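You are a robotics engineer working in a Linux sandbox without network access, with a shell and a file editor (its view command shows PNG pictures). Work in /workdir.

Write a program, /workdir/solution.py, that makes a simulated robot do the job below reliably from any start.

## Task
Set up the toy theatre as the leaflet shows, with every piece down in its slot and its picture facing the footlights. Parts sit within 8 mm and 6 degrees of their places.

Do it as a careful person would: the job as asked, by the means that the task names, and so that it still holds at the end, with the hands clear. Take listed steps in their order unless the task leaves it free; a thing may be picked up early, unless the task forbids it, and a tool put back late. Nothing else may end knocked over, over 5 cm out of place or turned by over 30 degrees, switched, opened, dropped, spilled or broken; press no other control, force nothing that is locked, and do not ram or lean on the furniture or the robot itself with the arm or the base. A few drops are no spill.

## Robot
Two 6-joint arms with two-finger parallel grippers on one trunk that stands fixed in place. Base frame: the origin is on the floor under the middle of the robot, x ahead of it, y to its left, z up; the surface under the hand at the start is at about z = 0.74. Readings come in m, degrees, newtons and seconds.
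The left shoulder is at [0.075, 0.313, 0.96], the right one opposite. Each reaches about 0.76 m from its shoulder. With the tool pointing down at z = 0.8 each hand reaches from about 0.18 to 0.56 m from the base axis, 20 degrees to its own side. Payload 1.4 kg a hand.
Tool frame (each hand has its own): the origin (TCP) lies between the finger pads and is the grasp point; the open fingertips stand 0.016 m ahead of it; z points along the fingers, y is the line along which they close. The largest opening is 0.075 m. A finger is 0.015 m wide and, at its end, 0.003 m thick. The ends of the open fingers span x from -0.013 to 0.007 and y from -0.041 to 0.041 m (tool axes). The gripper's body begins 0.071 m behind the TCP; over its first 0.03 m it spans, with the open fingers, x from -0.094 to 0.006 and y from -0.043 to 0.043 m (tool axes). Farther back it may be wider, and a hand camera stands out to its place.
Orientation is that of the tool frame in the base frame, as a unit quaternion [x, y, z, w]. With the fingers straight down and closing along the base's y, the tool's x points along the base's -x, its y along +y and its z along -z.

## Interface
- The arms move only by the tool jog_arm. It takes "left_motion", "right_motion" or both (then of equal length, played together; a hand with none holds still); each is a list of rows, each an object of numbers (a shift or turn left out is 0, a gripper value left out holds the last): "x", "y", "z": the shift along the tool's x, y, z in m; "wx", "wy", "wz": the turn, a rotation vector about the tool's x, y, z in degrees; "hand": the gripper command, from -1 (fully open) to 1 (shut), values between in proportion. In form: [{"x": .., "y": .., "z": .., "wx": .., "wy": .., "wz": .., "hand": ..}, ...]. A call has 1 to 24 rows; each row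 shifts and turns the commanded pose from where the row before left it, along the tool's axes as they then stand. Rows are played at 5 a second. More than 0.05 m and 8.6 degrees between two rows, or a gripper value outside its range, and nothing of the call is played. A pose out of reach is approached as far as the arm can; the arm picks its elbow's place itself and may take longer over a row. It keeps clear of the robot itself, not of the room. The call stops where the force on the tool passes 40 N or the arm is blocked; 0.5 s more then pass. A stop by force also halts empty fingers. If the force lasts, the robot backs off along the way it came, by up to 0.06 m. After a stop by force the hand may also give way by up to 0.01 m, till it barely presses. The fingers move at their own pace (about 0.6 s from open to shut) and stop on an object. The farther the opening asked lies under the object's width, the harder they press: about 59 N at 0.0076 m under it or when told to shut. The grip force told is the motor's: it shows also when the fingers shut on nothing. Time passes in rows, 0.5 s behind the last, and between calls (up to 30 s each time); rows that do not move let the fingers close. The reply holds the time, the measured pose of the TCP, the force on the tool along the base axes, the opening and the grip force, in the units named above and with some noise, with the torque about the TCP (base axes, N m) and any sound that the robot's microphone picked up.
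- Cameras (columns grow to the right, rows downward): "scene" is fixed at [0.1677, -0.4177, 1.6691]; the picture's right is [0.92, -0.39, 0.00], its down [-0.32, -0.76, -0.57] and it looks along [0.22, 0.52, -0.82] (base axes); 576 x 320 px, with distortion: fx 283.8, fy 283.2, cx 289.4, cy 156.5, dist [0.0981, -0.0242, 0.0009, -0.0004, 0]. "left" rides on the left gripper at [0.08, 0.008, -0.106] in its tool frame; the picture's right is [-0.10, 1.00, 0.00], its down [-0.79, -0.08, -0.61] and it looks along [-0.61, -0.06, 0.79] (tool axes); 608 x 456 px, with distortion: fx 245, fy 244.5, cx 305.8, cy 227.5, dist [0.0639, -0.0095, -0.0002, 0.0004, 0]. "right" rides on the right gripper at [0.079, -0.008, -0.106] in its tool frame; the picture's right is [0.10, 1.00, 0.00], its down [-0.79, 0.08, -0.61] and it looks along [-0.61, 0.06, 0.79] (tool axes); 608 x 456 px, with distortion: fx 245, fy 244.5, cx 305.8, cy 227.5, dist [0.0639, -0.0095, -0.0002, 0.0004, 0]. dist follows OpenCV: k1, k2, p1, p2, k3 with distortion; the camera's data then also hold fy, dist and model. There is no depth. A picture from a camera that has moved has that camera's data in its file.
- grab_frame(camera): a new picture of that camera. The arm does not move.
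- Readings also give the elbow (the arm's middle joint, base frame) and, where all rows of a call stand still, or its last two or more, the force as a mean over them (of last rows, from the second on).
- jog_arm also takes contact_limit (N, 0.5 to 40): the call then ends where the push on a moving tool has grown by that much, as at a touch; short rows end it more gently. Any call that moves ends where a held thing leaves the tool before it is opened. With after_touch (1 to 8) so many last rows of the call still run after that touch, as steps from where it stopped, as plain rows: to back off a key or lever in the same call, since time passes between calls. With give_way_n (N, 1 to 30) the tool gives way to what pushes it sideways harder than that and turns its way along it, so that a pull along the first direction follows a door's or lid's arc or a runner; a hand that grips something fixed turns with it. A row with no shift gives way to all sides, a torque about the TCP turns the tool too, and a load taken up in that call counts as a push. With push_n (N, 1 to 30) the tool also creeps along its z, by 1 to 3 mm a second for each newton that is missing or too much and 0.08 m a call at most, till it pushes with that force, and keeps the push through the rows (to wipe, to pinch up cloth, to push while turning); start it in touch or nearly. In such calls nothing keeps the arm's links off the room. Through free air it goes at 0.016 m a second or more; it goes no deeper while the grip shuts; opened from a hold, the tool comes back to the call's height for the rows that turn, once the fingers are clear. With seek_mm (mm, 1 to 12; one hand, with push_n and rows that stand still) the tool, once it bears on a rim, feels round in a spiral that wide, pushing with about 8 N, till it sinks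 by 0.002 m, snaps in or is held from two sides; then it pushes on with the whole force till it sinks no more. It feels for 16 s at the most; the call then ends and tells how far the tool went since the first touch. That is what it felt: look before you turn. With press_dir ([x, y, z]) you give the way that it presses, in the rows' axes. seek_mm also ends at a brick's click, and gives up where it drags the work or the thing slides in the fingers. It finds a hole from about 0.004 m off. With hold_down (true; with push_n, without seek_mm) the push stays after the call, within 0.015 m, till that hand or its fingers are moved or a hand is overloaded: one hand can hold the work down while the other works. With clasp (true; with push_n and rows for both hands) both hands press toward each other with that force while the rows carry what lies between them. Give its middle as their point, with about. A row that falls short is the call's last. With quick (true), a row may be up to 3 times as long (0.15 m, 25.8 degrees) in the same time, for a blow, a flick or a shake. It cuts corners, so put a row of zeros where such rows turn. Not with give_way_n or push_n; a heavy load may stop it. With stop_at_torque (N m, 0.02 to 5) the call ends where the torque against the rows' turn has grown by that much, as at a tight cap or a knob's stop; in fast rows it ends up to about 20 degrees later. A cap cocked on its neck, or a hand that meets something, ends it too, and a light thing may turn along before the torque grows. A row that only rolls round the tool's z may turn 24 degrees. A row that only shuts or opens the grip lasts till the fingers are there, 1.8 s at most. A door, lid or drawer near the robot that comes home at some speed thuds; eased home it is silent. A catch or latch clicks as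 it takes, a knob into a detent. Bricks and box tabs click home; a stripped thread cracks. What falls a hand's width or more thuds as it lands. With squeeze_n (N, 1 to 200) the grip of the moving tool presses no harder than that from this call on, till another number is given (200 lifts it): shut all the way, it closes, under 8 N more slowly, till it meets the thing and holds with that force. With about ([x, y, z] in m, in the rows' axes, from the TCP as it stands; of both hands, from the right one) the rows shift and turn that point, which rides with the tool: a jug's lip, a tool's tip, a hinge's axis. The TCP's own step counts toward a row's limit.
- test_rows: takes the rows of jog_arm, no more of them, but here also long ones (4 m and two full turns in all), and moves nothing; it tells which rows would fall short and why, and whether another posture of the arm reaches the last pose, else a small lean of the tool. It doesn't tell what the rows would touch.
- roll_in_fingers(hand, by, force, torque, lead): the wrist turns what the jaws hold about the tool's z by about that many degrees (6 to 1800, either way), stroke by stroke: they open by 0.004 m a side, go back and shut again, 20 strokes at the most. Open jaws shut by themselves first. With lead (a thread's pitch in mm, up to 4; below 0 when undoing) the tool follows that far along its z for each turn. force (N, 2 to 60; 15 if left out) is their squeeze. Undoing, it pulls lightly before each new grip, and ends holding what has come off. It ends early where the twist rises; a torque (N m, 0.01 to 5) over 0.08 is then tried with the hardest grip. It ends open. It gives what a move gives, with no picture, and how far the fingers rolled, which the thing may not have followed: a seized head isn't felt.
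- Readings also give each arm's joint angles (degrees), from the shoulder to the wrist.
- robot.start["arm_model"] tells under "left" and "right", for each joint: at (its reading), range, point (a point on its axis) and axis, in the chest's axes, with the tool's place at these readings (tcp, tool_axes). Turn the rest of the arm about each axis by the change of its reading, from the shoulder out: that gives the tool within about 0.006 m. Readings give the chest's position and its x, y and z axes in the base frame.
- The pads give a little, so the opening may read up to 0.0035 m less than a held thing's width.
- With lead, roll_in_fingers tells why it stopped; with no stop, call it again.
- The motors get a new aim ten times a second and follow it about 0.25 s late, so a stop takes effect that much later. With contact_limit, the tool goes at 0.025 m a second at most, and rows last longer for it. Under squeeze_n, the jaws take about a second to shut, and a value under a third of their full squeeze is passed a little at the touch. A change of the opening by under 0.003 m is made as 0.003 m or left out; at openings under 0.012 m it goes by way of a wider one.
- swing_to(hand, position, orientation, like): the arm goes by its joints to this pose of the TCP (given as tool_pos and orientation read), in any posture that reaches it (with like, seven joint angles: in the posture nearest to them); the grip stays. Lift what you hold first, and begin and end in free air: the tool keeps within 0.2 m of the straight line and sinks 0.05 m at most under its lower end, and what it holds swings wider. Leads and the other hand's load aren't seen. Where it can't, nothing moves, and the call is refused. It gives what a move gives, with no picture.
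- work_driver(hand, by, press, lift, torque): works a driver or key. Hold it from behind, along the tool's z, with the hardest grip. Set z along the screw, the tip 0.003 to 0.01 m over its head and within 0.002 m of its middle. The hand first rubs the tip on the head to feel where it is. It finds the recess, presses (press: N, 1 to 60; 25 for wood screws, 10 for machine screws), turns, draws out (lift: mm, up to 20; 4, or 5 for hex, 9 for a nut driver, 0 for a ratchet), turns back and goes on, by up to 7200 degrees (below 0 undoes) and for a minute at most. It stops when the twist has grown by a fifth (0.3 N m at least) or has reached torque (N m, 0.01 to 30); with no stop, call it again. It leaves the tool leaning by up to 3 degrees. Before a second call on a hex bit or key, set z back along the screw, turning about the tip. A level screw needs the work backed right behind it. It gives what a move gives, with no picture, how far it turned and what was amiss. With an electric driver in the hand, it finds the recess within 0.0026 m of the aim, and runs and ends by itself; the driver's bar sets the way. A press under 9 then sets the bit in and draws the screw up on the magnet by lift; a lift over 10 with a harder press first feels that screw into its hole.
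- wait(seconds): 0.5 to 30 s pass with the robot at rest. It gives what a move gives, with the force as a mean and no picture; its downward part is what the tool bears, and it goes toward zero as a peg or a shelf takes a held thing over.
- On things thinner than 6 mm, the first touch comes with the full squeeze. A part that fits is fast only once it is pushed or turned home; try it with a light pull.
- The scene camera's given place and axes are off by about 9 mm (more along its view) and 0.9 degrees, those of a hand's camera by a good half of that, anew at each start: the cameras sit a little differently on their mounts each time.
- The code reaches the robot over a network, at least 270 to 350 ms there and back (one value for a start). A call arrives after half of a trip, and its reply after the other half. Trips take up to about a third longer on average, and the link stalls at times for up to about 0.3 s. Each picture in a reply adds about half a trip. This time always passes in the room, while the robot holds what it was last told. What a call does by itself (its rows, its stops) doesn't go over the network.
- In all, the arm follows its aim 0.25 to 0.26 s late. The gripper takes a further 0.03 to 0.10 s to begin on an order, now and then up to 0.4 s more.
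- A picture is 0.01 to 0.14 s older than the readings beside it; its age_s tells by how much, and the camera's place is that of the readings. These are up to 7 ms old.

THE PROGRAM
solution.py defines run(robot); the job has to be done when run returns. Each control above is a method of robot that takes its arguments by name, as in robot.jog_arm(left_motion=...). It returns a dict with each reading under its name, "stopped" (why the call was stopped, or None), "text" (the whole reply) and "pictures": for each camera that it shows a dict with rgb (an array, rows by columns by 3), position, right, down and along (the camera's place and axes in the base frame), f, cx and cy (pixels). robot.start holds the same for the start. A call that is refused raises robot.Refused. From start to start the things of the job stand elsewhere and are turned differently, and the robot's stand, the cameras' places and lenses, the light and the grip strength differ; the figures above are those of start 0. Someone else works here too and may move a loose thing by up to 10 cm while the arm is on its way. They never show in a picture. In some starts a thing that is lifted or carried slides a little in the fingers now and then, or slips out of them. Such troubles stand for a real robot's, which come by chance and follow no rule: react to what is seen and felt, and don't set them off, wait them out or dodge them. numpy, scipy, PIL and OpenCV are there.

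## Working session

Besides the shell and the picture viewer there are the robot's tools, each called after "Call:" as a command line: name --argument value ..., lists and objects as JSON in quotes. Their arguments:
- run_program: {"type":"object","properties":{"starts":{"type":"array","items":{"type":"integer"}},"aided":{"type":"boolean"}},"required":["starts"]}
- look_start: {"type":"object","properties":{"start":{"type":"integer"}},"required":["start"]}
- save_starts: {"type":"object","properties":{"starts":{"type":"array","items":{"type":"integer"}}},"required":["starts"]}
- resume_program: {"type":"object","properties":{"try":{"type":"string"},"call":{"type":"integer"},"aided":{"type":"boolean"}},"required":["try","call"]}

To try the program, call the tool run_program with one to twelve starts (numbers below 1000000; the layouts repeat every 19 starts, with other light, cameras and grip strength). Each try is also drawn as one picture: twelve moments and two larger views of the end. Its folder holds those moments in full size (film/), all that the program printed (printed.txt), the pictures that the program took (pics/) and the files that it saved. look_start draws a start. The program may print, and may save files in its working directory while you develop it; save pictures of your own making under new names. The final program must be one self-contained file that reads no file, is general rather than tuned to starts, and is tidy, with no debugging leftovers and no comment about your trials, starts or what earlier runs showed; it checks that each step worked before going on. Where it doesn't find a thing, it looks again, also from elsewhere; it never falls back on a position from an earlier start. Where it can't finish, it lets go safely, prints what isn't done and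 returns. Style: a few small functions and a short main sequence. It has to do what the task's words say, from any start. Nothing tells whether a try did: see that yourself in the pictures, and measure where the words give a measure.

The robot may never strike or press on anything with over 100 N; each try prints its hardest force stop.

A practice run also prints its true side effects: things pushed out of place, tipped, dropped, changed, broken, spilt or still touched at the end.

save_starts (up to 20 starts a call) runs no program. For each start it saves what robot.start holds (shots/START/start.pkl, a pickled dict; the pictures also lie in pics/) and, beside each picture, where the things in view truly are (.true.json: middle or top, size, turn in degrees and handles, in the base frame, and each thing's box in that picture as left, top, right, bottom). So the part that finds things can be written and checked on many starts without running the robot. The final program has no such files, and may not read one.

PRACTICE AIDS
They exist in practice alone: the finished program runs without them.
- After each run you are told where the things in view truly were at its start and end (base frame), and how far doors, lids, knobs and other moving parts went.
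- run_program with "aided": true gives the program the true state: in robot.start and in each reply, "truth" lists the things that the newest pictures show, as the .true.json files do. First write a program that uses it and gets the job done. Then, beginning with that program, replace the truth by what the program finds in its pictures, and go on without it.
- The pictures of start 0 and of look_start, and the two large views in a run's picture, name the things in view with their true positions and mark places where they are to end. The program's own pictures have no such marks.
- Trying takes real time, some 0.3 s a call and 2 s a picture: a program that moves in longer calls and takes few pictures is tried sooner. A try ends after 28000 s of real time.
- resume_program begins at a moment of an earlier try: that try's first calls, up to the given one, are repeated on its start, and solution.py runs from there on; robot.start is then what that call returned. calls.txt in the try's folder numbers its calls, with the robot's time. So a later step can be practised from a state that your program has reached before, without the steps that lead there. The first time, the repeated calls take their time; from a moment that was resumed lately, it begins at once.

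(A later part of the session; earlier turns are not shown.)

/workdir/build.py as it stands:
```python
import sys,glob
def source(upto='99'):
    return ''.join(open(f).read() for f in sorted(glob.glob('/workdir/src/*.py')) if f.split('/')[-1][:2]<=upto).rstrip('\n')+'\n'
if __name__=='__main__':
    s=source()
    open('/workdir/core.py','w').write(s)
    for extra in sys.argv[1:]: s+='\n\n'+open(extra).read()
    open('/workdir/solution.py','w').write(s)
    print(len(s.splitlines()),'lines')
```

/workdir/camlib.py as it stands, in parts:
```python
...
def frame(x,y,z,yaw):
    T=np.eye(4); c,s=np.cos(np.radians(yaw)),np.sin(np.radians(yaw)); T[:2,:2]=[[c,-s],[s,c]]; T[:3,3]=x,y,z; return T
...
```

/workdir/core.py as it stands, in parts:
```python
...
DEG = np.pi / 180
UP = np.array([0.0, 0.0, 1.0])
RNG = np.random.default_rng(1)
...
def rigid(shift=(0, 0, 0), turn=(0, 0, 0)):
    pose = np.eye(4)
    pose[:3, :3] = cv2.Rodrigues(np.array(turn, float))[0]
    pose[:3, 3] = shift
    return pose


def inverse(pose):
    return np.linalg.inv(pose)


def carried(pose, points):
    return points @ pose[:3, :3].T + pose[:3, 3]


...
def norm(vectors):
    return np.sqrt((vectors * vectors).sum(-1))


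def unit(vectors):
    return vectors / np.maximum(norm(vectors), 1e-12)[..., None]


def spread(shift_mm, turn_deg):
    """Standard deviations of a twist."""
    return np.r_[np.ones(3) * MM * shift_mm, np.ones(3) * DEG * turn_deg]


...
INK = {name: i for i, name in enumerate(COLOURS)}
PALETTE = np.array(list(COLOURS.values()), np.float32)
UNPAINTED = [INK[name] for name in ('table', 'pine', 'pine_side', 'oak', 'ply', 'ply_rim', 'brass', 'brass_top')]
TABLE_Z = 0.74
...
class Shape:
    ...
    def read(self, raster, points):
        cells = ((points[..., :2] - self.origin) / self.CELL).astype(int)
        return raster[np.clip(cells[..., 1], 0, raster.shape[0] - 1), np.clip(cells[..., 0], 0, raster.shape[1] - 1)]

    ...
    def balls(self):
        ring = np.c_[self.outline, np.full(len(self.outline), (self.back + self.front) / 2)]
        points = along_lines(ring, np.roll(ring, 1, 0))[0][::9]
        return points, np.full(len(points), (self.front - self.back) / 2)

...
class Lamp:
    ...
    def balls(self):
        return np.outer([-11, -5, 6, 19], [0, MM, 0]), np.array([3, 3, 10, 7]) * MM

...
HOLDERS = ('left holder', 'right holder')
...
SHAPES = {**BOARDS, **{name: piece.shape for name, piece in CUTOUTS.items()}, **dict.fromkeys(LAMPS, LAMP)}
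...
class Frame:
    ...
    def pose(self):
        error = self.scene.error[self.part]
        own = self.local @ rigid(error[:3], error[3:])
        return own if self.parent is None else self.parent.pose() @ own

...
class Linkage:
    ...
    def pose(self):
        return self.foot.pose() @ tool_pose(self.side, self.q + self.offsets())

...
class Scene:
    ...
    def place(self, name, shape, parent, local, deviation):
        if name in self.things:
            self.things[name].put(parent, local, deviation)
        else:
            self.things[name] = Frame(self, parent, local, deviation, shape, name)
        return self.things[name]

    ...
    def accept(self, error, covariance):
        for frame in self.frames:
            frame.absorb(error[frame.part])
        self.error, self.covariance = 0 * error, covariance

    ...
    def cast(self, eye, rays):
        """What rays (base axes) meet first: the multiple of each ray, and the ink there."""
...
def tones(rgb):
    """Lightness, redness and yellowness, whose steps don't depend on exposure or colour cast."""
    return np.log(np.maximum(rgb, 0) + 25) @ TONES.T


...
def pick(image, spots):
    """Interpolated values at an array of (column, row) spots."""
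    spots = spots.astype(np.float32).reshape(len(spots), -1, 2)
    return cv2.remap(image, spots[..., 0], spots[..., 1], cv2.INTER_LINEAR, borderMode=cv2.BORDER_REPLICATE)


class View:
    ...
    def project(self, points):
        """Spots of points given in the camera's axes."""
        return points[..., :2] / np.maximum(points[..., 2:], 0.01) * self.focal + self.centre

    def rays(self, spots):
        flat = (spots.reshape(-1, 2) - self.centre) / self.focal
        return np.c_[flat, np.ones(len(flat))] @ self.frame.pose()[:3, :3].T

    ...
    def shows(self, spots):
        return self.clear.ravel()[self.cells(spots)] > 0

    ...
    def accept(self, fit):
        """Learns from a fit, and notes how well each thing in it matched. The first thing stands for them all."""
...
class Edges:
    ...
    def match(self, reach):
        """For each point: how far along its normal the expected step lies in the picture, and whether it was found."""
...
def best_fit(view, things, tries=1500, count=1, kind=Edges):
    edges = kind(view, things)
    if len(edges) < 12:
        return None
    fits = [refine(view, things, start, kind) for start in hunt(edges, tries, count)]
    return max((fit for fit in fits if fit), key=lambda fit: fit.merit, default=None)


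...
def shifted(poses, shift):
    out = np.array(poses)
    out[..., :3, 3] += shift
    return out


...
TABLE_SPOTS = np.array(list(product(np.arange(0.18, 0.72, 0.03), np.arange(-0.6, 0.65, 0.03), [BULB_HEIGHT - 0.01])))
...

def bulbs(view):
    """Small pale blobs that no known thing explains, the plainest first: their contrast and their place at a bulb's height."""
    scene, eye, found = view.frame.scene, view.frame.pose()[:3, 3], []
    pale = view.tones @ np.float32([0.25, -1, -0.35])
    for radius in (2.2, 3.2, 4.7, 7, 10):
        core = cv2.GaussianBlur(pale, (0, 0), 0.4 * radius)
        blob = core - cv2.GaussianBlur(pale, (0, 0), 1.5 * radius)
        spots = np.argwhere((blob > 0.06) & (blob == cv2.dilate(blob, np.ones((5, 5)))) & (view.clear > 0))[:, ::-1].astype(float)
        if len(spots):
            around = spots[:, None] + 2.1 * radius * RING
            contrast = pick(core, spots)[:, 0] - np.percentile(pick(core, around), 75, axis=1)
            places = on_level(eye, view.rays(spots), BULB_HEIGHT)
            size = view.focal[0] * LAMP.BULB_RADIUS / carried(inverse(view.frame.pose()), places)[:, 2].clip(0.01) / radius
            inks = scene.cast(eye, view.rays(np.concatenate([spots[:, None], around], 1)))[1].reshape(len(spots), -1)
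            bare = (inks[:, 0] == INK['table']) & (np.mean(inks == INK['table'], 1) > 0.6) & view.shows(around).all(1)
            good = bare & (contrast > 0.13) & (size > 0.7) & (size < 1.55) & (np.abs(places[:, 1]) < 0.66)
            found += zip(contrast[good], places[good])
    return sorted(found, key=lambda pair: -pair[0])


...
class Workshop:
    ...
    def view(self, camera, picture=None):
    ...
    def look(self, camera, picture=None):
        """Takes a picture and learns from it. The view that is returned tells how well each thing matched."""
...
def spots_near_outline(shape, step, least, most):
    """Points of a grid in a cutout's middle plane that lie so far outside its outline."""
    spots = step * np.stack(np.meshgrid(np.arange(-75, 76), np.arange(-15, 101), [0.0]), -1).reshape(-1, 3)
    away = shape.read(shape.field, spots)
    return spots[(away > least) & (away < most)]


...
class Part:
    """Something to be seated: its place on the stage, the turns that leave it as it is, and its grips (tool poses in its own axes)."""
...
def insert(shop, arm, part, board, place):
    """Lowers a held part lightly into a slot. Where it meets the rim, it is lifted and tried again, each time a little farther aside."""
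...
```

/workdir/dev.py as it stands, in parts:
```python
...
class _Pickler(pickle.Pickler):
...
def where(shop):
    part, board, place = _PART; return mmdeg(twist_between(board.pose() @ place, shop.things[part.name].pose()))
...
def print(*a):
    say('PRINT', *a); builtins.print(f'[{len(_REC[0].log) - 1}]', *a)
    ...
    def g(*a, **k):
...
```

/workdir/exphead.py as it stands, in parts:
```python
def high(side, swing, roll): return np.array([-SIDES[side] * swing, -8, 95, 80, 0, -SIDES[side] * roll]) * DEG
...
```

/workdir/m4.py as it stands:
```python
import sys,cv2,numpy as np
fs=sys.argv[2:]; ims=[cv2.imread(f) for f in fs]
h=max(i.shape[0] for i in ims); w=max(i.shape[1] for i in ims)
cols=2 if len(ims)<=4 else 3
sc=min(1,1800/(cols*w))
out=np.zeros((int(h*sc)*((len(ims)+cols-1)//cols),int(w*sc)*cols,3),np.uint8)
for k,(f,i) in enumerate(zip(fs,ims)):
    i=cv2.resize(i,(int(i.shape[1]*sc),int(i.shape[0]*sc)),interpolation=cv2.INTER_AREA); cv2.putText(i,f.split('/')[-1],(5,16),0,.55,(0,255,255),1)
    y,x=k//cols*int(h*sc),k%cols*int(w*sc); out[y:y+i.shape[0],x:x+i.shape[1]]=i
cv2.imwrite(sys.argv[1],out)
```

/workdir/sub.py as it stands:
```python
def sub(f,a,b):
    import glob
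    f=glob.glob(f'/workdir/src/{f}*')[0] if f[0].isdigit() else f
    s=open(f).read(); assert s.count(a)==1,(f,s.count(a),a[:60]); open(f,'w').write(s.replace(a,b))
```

```bash
cd /workdir && R=runs/014_start20; python3 m4.py tmp/m.jpg $R/v057_left.jpg $R/v076_left.jpg $R/v099_left.jpg $R/v139_left.jpg $R/v150_left.jpg $R/v156_scene.jpg; R=runs/014_start24; python3 m4.py tmp/m2.jpg $R/v097_left.jpg $R/v118_left.jpg $R/v143_right.jpg $R/v158_left.jpg $R/v178_right.jpg $R/v199_left.jpg $R/v221_left.jpg $R/v240_left.jpg $R/v079_right.jpg
```

```text
(no output)
```

View /workdir/tmp/m.jpg

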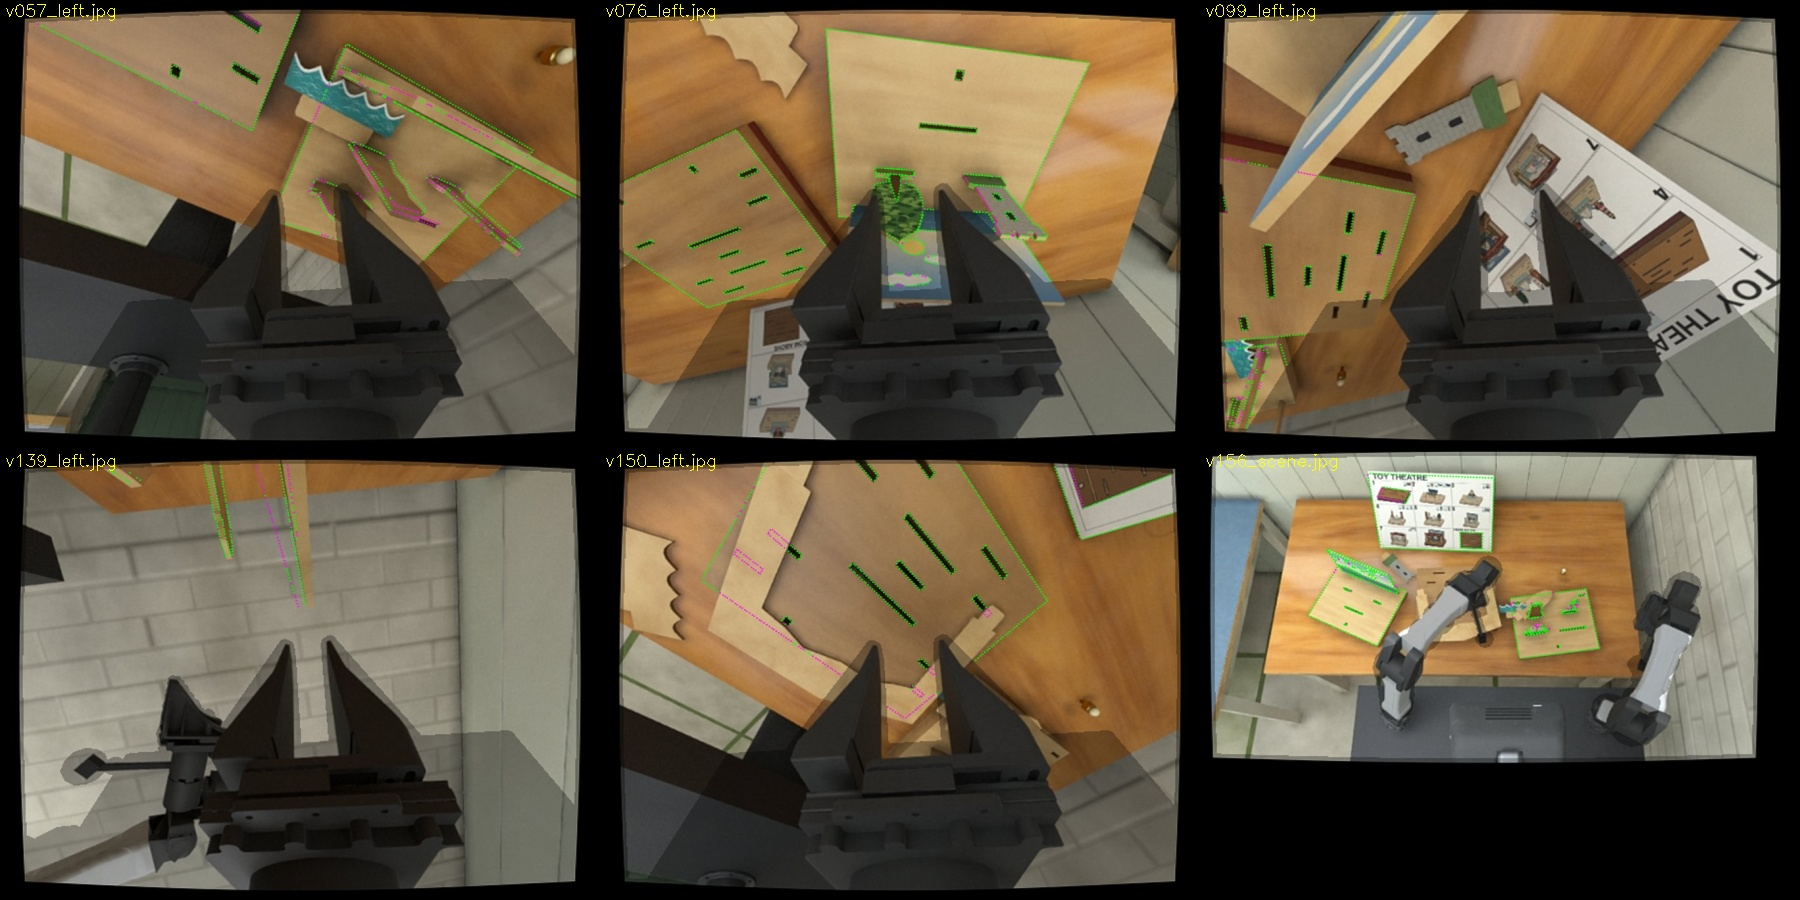

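View /workdir/tmp/m2.jpg

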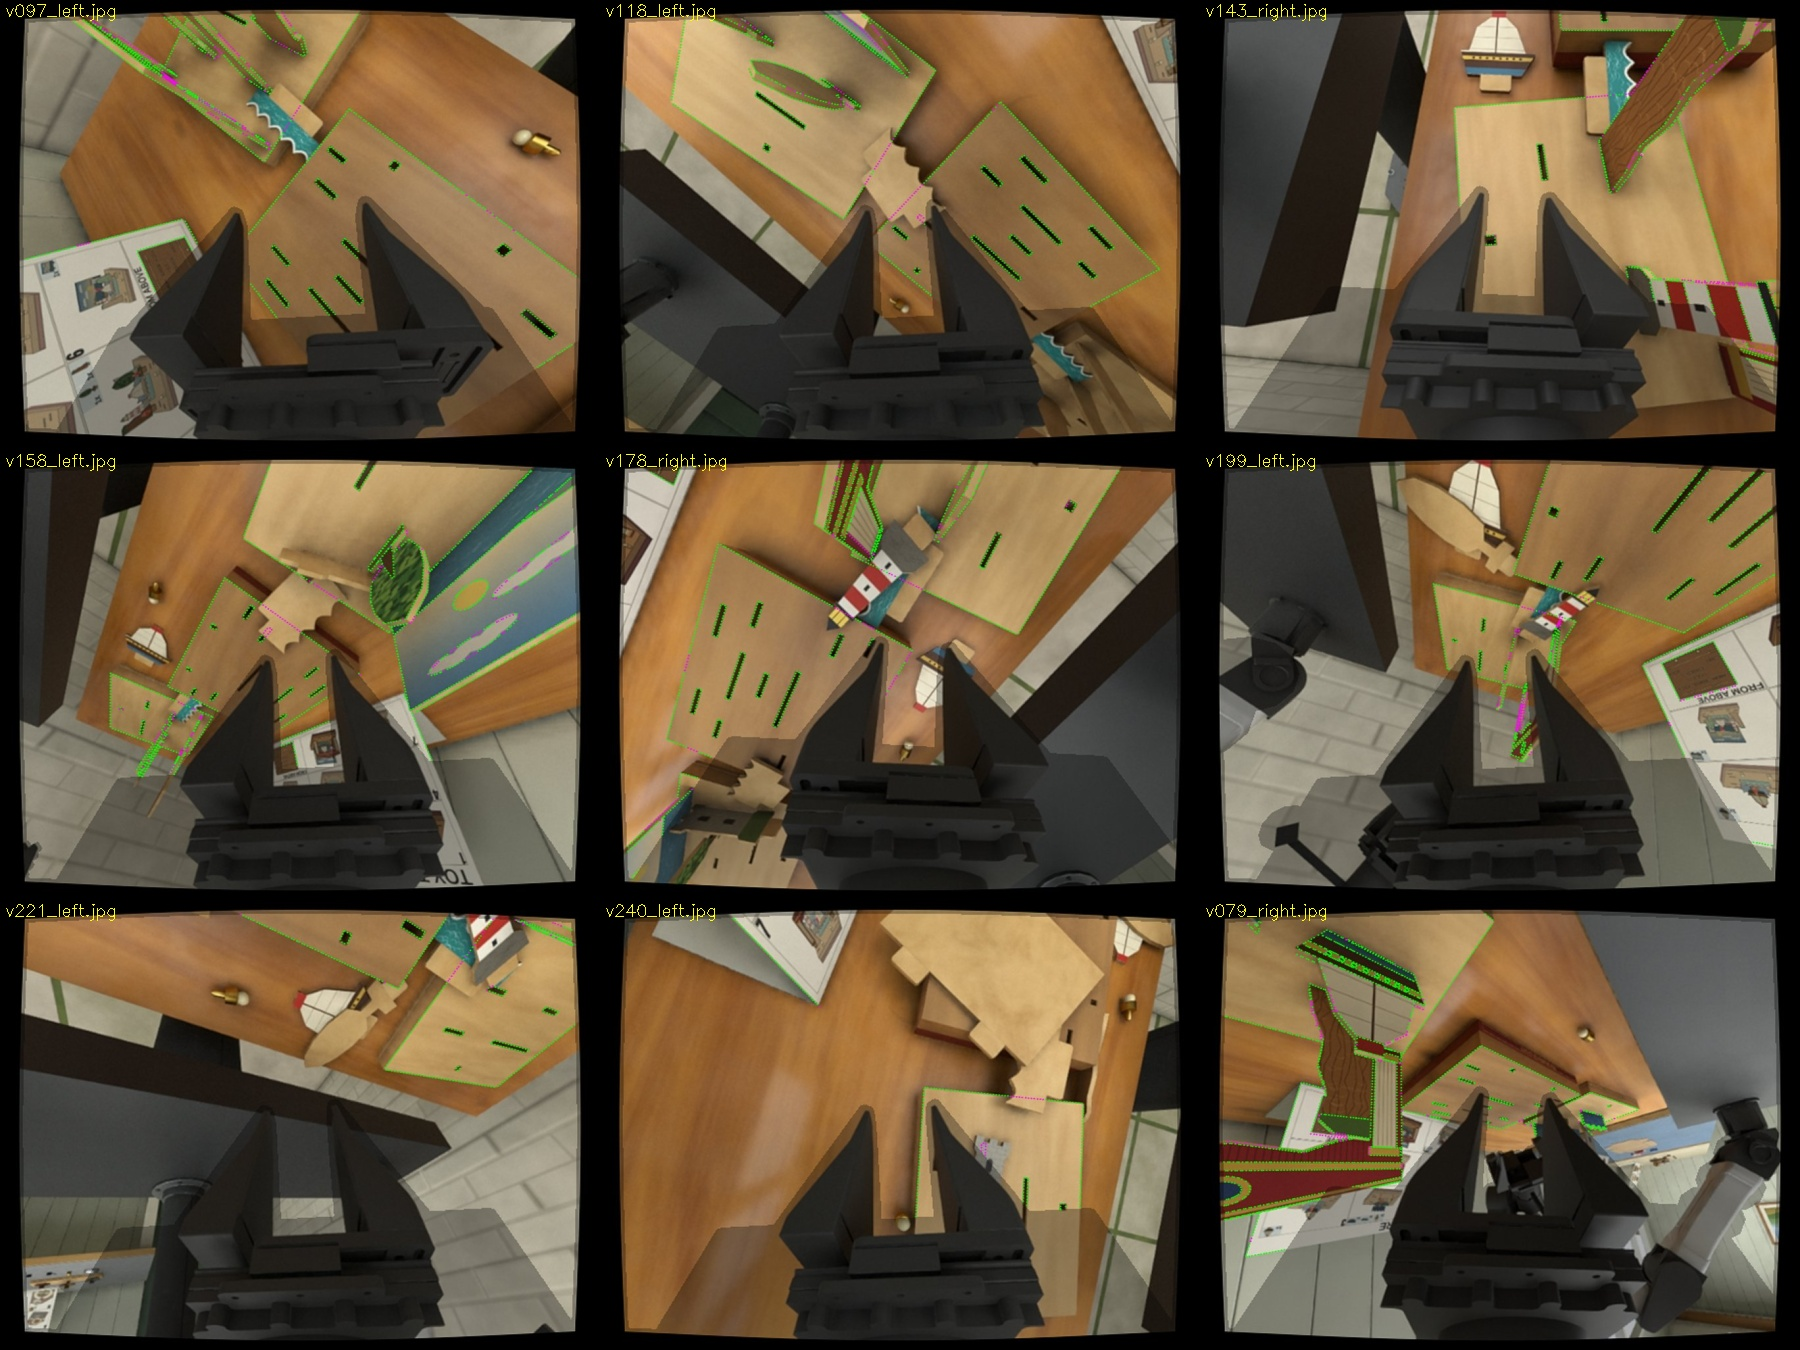

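```bash
cd /workdir && cat > src/84_fallen.py <<'EOF'


# ---------------------------------------------------------------- where a fallen cutout may lie

class Backdrop:
    """A view, set against what the known things alone would look like: for each ink and spot, how much that speaks for the ink."""
    STEP, SCATTER = 2, np.float32([0.17, 0.045, 0.07])

    def __init__(self, view):
        self.view, self.back = view, inverse(view.frame.pose())
        spots = np.stack(np.meshgrid(*(np.arange(0, size, self.STEP) for size in view.size)), -1)
        self.depth, ink = (x.reshape(spots.shape[:2]) for x in view.frame.scene.cast(view.frame.pose()[:3, 3], view.rays(spots)))
        seen = cv2.GaussianBlur(view.tones, (0, 0), 1)[::self.STEP, ::self.STEP]
        clear = view.shows(spots) & (ink != INK['unknown']) & (ink != INK['paper'])
        inks = tones(PALETTE) + np.median((seen - tones(PALETTE)[ink])[clear], 0) if clear.any() else tones(PALETTE)
        grounds = inks.copy()
        for kind in np.flatnonzero(np.bincount(ink[clear]) > 1000):
            grounds[kind] = np.median(seen[clear & (ink == kind)], 0)
        unlike_ground = cv2.erode(self.unlike(seen, grounds[ink]), np.ones((3, 3)))
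        self.favour = np.array([(unlike_ground - self.unlike(seen, tone)) * clear for tone in inks])

    def unlike(self, seen, tone):
        return np.log(1 + np.minimum((((seen - tone) / self.SCATTER) ** 2).sum(-1), 25))

    def evidence(self, poses, points, inks):
        """How much the view speaks for a cutout at each pose, given points of it and the inks of its picture there."""
        poses = self.back @ poses
        local = np.float32(points @ np.swapaxes(poses[:, :3, :3], 1, 2) + poses[:, None, :3, 3])
        column, row = np.moveaxis(np.clip(self.view.project(local), 0, self.view.size - 1).astype(np.int32) // self.STEP, -1, 0)
        facing = -(unit(poses[:, :3, 3]) * poses[:, :3, 2]).sum(1)
        favour = self.favour[np.where(facing[:, None] > 0, inks, INK['ply']), row, column]
        return (favour * (local[..., 2] > 0.03) * (local[..., 2] < self.depth[row, column] + 0.01)).mean(1) * np.sqrt(np.abs(facing))


def on_ground(scene, shape, poses):
    """The poses, raised or lowered till the shape touches the table or a board."""
    points, radii = shape.balls()
    points = points @ np.swapaxes(poses[:, :3, :3], 1, 2) + poses[:, None, :3, 3]
    return shifted(poses, (ground_level(scene, points) + radii - points[..., 2]).max(1)[:, None] * UP)


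def likely_poses(scene, part, backdrops, last):
    """The pose of a lost cutout that explains the pictures best, and some runners-up. It may also stand in a slot."""
    def evidence(poses):
        middles = poses[:, :3, :3] @ shape.middle + poses[:, :3, 3]
        prior = -0.3 * norm(middles - last) - 3 * middles[:, 2]
        return prior + sum(np.concatenate([one.evidence(some, points, inks) for some in np.array_split(poses, 10)]) for one in backdrops)

    def varied(poses, shift, turn):
        turns = Rotation.from_rotvec(RNG.standard_normal((len(poses), 3)) * turn).as_matrix()
        out = poses @ rigid(shape.middle)
        out[:, :3, :3] = turns @ out[:, :3, :3]
        return on_ground(scene, shape, shifted(out, RNG.standard_normal((len(poses), 3)) * shift) @ rigid(-shape.middle))

    shape, count = part.shape, 60000
    points = RNG.permutation(spots_near_outline(shape, 0.002, -1, -0.002))[:120]
    inks = shape.read(shape.picture, points)
    flat = np.array([rigid(turn=(0, 0, turn * DEG)) @ rigid(turn=(flip, 0, 0)) @ rigid(-shape.middle) for turn in range(360) for flip in (0, np.pi)])
    poses = shifted(flat[RNG.integers(len(flat), size=count)], RNG.uniform(TABLE_SPOTS.min(0), TABLE_SPOTS.max(0), (count, 3)))
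    poses = varied(poses, 0, RNG.choice([0, 0, 15, 45], (count, 1)) * DEG * [1, 1, 0])
    poses = poses[np.argsort(-evidence(poses))[:300]]
    scores = evidence(poses)
    for size in np.geomspace(1, 0.1, 30):
        tries = varied(np.repeat(poses, 8, 0), 0.015 * size, size * DEG * np.where(RNG.uniform(size=(8 * len(poses), 1)) < 0.5, [0, 0, 20], 15))
        options = np.c_[scores, evidence(tries).reshape(-1, 8)]
        poses = np.concatenate([poses[:, None], tries.reshape(-1, 8, 4, 4)], 1)[np.arange(len(poses)), options.argmax(1)]
        order = np.argsort(-options.max(1))[:max(20, int(0.9 * len(poses)))]
        poses, scores = poses[order], options.max(1)[order]
    return poses, scores
EOF
python3 - <<'EOF'
from sub import sub
sub('70', '''def bulbs(view):''', '''def ground_level(scene, points):
    """The height of the table, or of the board, under each point."""
    level = np.full(points.shape[:-1], TABLE_Z)
    for board in (scene.things[name] for name in ('stage', *HOLDERS) if name in scene.things):
        over = (np.abs(carried(inverse(board.pose()), points)[..., :2]) < board.shape.high[:2]).all(-1)
        level[over] = TABLE_Z - board.shape.back
    return level


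def bulbs(view):''')
EOF
python3 build.py; cat > tmp/f1.py <<'EOF'
import sys,re,time; sys.path.insert(0,'/workdir')
import core as g, numpy as np, cv2, runlib
np.set_printoptions(linewidth=200,suppress=True,precision=2)
R=runlib.Run(sys.argv[1]); L=open(R.path+'/dev.txt').read().splitlines(); ims=[]
for k,l in enumerate(L):
    m=re.match(r'\[(\d+) .*DROPPED (.*) \[(.*)\]',l)
    if not m or 'foot' in l or (sys.argv[2:] and m[2].split()[0] not in sys.argv[2:]): continue
    name=m[2]; last=np.array(m[3].split(),float)/1000; last[2]=.75
    calls=[int(x.split()[0][1:]) for x in L[k:] if '] look' in x][:4]
    B=[];t=time.time()
    for c in calls:
        shop,cam,pic=R.shop(c,vars(g)); v=shop.look(cam,pic); B.append(g.Backdrop(v))
    part=g.Part(name,(0,0)); t1=time.time(); P,S=g.likely_poses(shop.scene,part,B,last)
    T=[x for c in calls for x in R.L[c][2]['truth'] if name.split()[0] in x['name']] if isinstance(R.L[calls[0]][2]['truth'],list) else [x for c in calls for x in R.L[c][2]['truth']['things'] if name.split()[0] in x['name']]
    mid=g.carried(P[0],(part.shape.low+part.shape.high)/2)
    print(name,'est',mid*1000,'n',P[0][:3,2],'true',np.array(T[0]['centre'])*1000 if T else None,S[[0,5,-1]],f'{t1-t:.0f}s {time.time()-t1:.0f}s',flush=True)
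    row=[]
    for b in B:
        im=np.uint8(np.clip(b.view.rgb,0,255))[...,::-1].copy()
        cv2.polylines(im,[np.int32(b.view.project(g.carried(b.back@P[0],np.c_[part.shape.outline,0*part.shape.outline[:,0]])))],True,(255,0,255),1)
        row.append(cv2.resize(im,(456,342),interpolation=cv2.INTER_AREA))
    ims.append(np.hstack(row))
cv2.imwrite(f'/workdir/tmp/f_{sys.argv[1][-2:]}.jpg',np.vstack(ims))
EOF
python3 tmp/f1.py 014_start20 & python3 tmp/f1.py 014_start24; wait
```

```text
2056 lines
teal wave est [ 350.46 -722.94  791.48] n [-0.08 -0.71 -0.7 ] true [442. -76. 774.] [-1.39 -1.85 -1.85] 8s 3s
teal wave est [277.28  -5.82 743.08] n [ 0.    0.01 -1.  ] true [ 375. -212.  774.] [-0.18 -0.28 -0.57] 8s 3s
blue wave est [277.93 334.22 743.9 ] n [-0.02  0.01 -1.  ] true [286. 331. 742.] [0.67 0.64 0.61] 6s 3s
blue wave est [389.58 153.96 781.07] n [-0.09 -0.66 -0.74] true [387. 160. 786.] [1.17 1.09 0.7 ] 7s 3s
ship est [ 329.44 -631.94  778.92] n [-0.04  0.98 -0.21] true [ 255. -129.  742.] [-1.13 -1.37 -1.56] 7s 4s
castle est [617.35 374.49 745.29] n [ 0.07 -0.05  1.  ] true [624. 372. 742.] [ 2.07  1.94 -0.56] 12s 4s
castle est [389.56 186.15 790.51] n [ 0.33 -0.17 -0.93] true [396. 240. 797.] [0.67 0.66 0.61] 4s 3s
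tree est [606.92 320.47 777.23] n [ 0.31 -0.41 -0.86] true [530. 190. 936.] [0.32 0.29 0.22] 6s 4s
lighthouse est [ 395.63 -195.21  790.7 ] n [ 0.07 -0.03  1.  ] true [ 399. -191.  786.] [ 0.83 -0.41 -1.36] 6s 4s
arch est [427.77 142.41 797.51] n [ 0.04 -0.03 -1.  ] true [433. 135. 790.] [-0.05 -0.13 -0.68] 4s 4s
tree est [ 242.93 -154.88  749.35] n [ 0.02 -0.16 -0.99] true [ 246. -153.  747.] [0.65 0.62 0.52] 5s 3s
cliff est [ 250.67 -153.32  746.42] n [-0.01 -0.11 -0.99] true [284. 119. 766.] [ 0.12  0.08 -0.52] 2s 3s
sky est [762.91  31.8  742.5 ] n [0. 0. 1.] true [470.  53. 793.] [-1.87 -1.9  -2.29] 5s 3s
```

View /workdir/tmp/f_20.jpg

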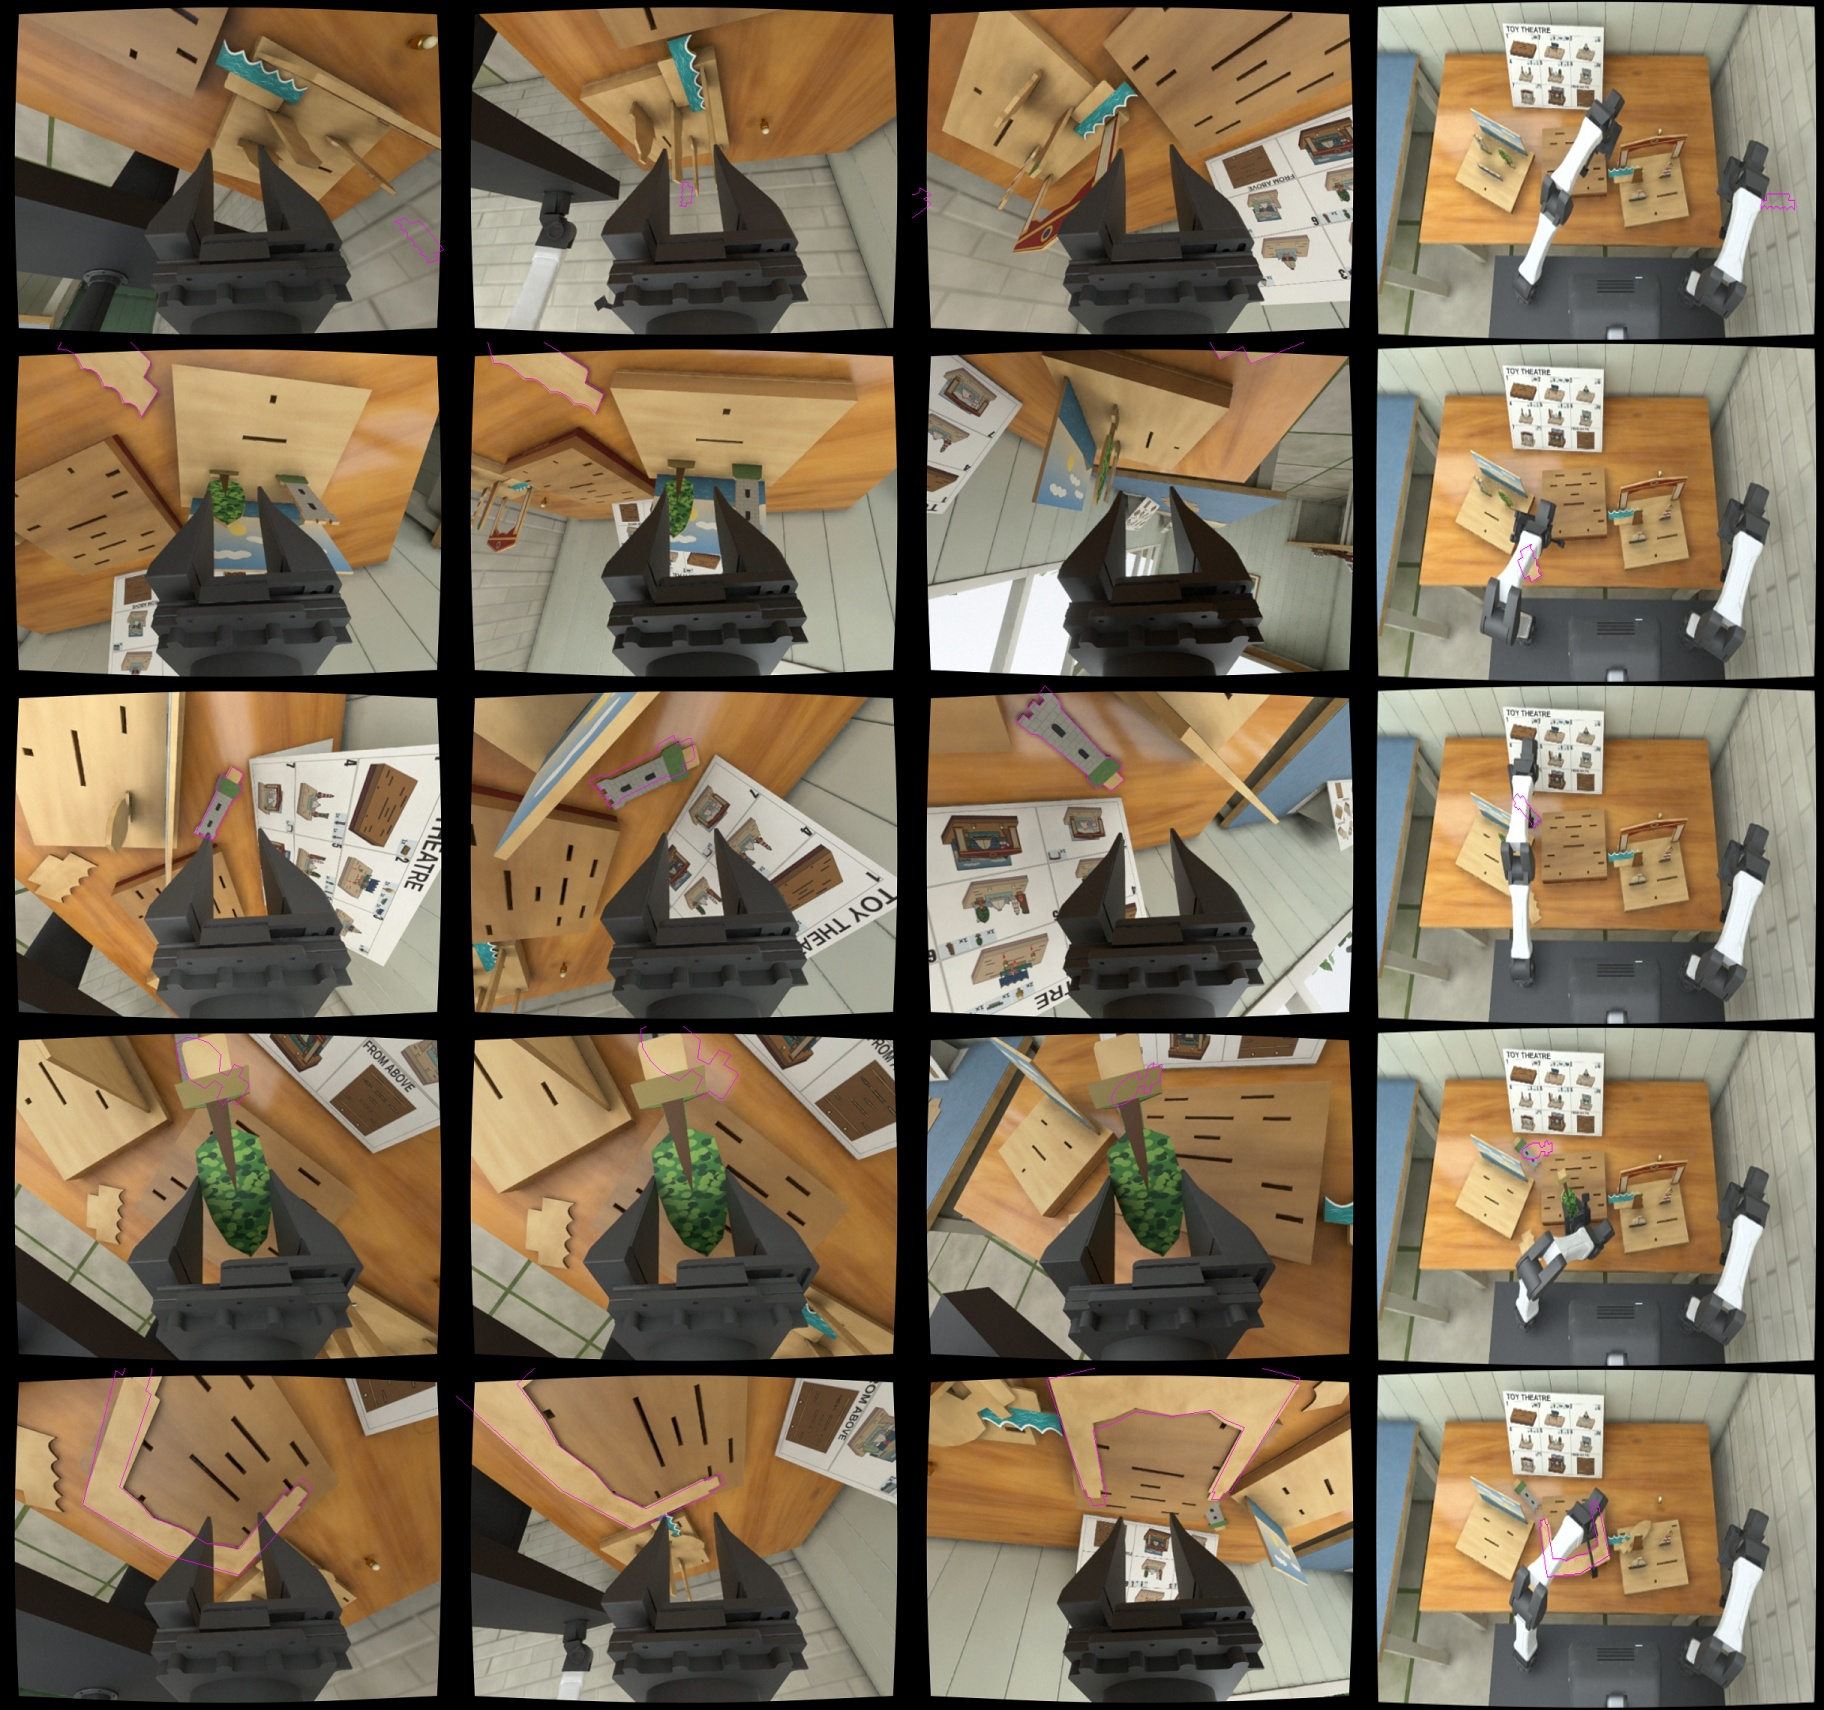

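```bash
cd /workdir && cat > tmp/f2.py <<'EOF'
import sys,re,time; sys.path.insert(0,'/workdir')
import core as g, numpy as np, cv2, runlib
np.set_printoptions(linewidth=200,suppress=True,precision=2)
for run,name,calls in (('014_start20','teal wave',(57,59,61)),('014_start20','castle',(97,101)),('014_start20','blue wave',(76,78)),('014_start20','arch',(150,155)),('014_start24','ship',(141,143)),('014_start24','teal wave',(95,97,99)),('014_start24','lighthouse',(178,181))):
  R=runlib.Run(run)
  for c in calls:
    shop,cam,pic=R.shop(c,vars(g)); v=shop.look(cam,pic); T=R.L[c][2]['truth']; T=T if isinstance(T,list) else T['things']
    T=[x for x in T if name.split()[0] in x['name']]
    if not T: continue
    x=T[0]; sh=g.SHAPES[name]; best=None
    spots=np.stack(np.meshgrid(*(np.arange(0,s,4) for s in v.size)),-1); ink=shop.scene.cast(v.frame.pose()[:3,3],v.rays(spots))[1].reshape(spots.shape[:2]); cl=v.shows(spots)&(ink>1)
    off=np.median((v.tones[::4,::4]-g.tones(g.PALETTE)[ink])[cl],0)
    up=name not in('blue wave','arch')
    for yaw in range(0,360,15):
        P=g.rigid(x['centre'],(0,0,yaw*g.DEG))@g.rigid(turn=(0 if up else np.pi,0,0))@g.rigid(-(sh.low+sh.high)/2)
        t=shop.scene.place(name,sh,None,P,g.spread(3,6)); f=g.best_fit(v,[t])
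        if f and (best is None or f.merit>best[0].merit): best=f,P
    t=shop.scene.place(name,sh,None,best[1],g.spread(3,6)); v.accept(best[0])
    pts=g.spots_near_outline(sh,.002,-1,-.002); inks=sh.read(sh.picture,pts) if up else np.full(len(pts),g.INK['ply']); sp=v.project(g.carried(g.inverse(v.frame.pose())@t.pose(),pts)); ok=v.shows(sp); tn=g.pick(v.tones,sp)[:,0]
    names=list(g.COLOURS)
    print(name,c,f'{best[0].share:.2f} {best[0].merit:.0f}','off',off,*[f'{names[k]}{np.median(tn[ok&(inks==k)],0)-g.tones(g.PALETTE)[k]-off}' for k in set(inks) if (ok&(inks==k)).sum()>60])
EOF
python3 tmp/f2.py
```

```text
teal wave 57 0.99 148 off [-0.09 -0.07 -0.16] ply[0.04 0.02 0.08] teal[ 0.19 -0.02  0.02]
teal wave 59 0.94 96 off [-0.09 -0.03 -0.06] ply[ 0.12 -0.01 -0.  ] teal[ 0.23 -0.11 -0.1 ]
teal wave 61 0.95 87 off [-0.04 -0.03 -0.06] ply[ 0.08 -0.01 -0.01] teal[ 0.19 -0.11 -0.09]
castle 97 0.82 69 off [ 0.04 -0.05 -0.1 ] ply[-0.   -0.    0.04] green[ 0.08  0.09 -0.06] grey[ 0.05 -0.03 -0.  ]
castle 101 0.76 67 off [-0.05 -0.05 -0.08] ply[ 0.05 -0.    0.01] green[ 0.13  0.09 -0.08] grey[ 0.09 -0.02 -0.03]
blue wave 76 0.96 33 off [-0.02 -0.05 -0.09] ply[ 0.1  -0.01 -0.02]
blue wave 78 0.86 21 off [-0.01 -0.04 -0.06] ply[ 0.08 -0.02 -0.02]
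arch 150 0.95 124 off [-0.07 -0.06 -0.1 ] ply[ 0.15 -0.01 -0.03]
arch 155 0.84 80 off [-0.02 -0.05 -0.08] ply[ 0.12 -0.01 -0.01]
ship 141 0.90 50 off [-0.15 -0.03 -0.05] ply[ 0.14 -0.02  0.  ] blue[ 0.26 -0.17  0.04] black[0.2  0.07 0.07]
ship 143 0.88 141 off [-0.02 -0.04 -0.08] ply[ 0.12 -0.02 -0.02] blue[ 0.27 -0.01  0.16] black[ 0.32 -0.04 -0.01] gold[-0.04 -0.03 -0.18] cream[ 0.15 -0.04 -0.05]
teal wave 95 0.99 156 off [-0.15 -0.03 -0.08] ply[ 0.16 -0.02  0.01] teal[ 0.29 -0.05 -0.04]
teal wave 97 0.96 98 off [-0.09 -0.03 -0.07] ply[ 0.13 -0.01  0.02] teal[ 0.25 -0.08 -0.06]
teal wave 99 0.99 64 off [-0.05 -0.04 -0.09] ply[ 0.14 -0.02 -0.01] teal[0.16 0.53 0.33]
lighthouse 178 0.53 39 off [-0.04 -0.04 -0.08] ply[-0.04  0.01  0.02] slate[ 0.17 -0.02 -0.03] red[ 0.17 -0.04 -0.01] white[ 0.08 -0.01 -0.01]
lighthouse 181 0.63 31 off [-0.06 -0.03 -0.06] ply[0.   0.01 0.02] slate[ 0.23 -0.03 -0.04] red[0.21 0.   0.04] white[ 0.14 -0.02 -0.03]
```

```bash
cd /workdir && python3 - <<'EOF'
from sub import sub
sub('84', "    STEP, SCATTER = 2, np.float32([0.17, 0.045, 0.07])", "    STEP, SCATTER, TOP_LIGHT = 2, np.float32([0.15, 0.04, 0.06]), np.float32([0.12, -0.02, -0.02])")
sub('84', '''        self.favour = np.array([(unlike_ground - self.unlike(seen, tone)) * clear for tone in inks])

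    def unlike(self, seen, tone):
        return np.log(1 + np.minimum((((seen - tone) / self.SCATTER) ** 2).sum(-1), 25))
''', '''        self.favour = np.array([(unlike_ground - self.unlike(seen, tone, 1 if kind in UNPAINTED else 2.2)) * clear
                                for kind, tone in enumerate(inks + self.TOP_LIGHT)])

    def unlike(self, seen, tone, leeway=1):
        return np.log(leeway + np.minimum((((seen - tone) / self.SCATTER / leeway) ** 2).sum(-1), 40))
''')
sub('84', "        prior = -0.3 * norm(middles - last) - 3 * middles[:, 2]", "        beyond = norm((middles - np.clip(middles, TABLE_SPOTS.min(0), TABLE_SPOTS.max(0)))[:, :2])\n        prior = -0.5 * norm(middles - last) - 3 * (middles[:, 2] - TABLE_Z) - 30 * beyond")
EOF
python3 build.py; python3 tmp/f1.py 014_start20 & python3 tmp/f1.py 014_start24; wait
```

```text
2058 lines
teal wave est [ 375.07 -572.08  805.04] n [-0.08 -0.94 -0.33] true [442. -76. 774.] [1.25 1.23 1.18] 11s 3s
teal wave est [ 371.46 -214.78  784.52] n [0.49 0.09 0.87] true [ 375. -212.  774.] [2.58 1.16 0.29] 12s 3s
blue wave est [277.94 333.73 742.5 ] n [ 0. -0. -1.] true [286. 331. 742.] [3.42 3.39 3.29] 7s 3s
blue wave est [386.93 153.99 783.57] n [-0.2  -0.68 -0.71] true [387. 160. 786.] [4.57 4.35 4.27] 8s 3s
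ship est [ 250.35 -131.43  744.06] n [-0.04  0.02  1.  ] true [ 255. -129.  742.] [3.4  3.35 1.54] 10s 4s
castle est [617.17 374.14 742.5 ] n [0. 0. 1.] true [624. 372. 742.] [5.08 4.96 4.65] 17s 4s
castle est [378.04 152.57 799.2 ] n [-0.32 -0.74 -0.59] true [396. 240. 797.] [3.53 2.89 2.61] 3s 3s
tree est [606.91 320.94 779.15] n [ 0.36 -0.44 -0.83] true [530. 190. 936.] [3.08 3.02 2.95] 8s 3s
lighthouse est [ 394.91 -193.57  790.89] n [ 0.14 -0.05  0.99] true [ 399. -191.  786.] [4.31 2.85 2.67] 5s 3s
arch est [423.23 139.34 795.12] n [ 0.05 -0.01 -1.  ] true [433. 135. 790.] [3.13 3.01 2.26] 12s 4s
tree est [ 245.26 -155.71  748.17] n [-0.07 -0.14 -0.99] true [ 246. -153.  747.] [3.5  3.48 3.34] 14s 3s
cliff est [219.02 -63.68 743.98] n [ 0.02 -0.03  1.  ] true [284. 119. 766.] [1.99 1.92 1.88] 2s 3s
sky est [588.35 618.02 839.  ] n [-0.09 -0.67 -0.74] true [470.  53. 793.] [0.73 0.55 0.1 ] 5s 3s
```

```bash
cd /workdir && cat > tmp/f3.py <<'EOF'
import sys,re,time; sys.path.insert(0,'/workdir')
import core as g, numpy as np, cv2, runlib
np.set_printoptions(linewidth=200,suppress=True,precision=2)
R=runlib.Run('014_start20'); name='teal wave'; sh=g.SHAPES[name]; B=[]
for c in (57,59,61,62):
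    shop,cam,pic=R.shop(c,vars(g)); v=shop.look(cam,pic); B.append(g.Backdrop(v))
P=np.array([g.rigid((.442,-.076,.7745),(0,0,yaw*g.DEG))@g.rigid(-(sh.low+sh.high)/2) for yaw in range(0,360,6)])
pts=g.RNG.permutation(g.spots_near_outline(sh,.002,-1,-.002))[:120]; inks=sh.read(sh.picture,pts)
E=np.array([b.evidence(P,pts,inks) for b in B]); k=E.sum(0).argmax(); print(k*6,E[:,k], g.on_ground(shop.scene,sh,P[k:k+1])[0,:3,3]-P[k,:3,3])
f=lambda m:cv2.resize(cv2.applyColorMap(np.uint8(np.clip(m*35+128,0,255)),cv2.COLORMAP_JET),(456,342))
cv2.imwrite('tmp/m.jpg',np.vstack([np.hstack([f(b.favour[g.INK[i]]) for b in B]) for i in ('teal','ply')]))
EOF
python3 tmp/f3.py
```

```text
276 [ 0.51  0.61  0.83 -1.16] [0. 0. 0.]
```

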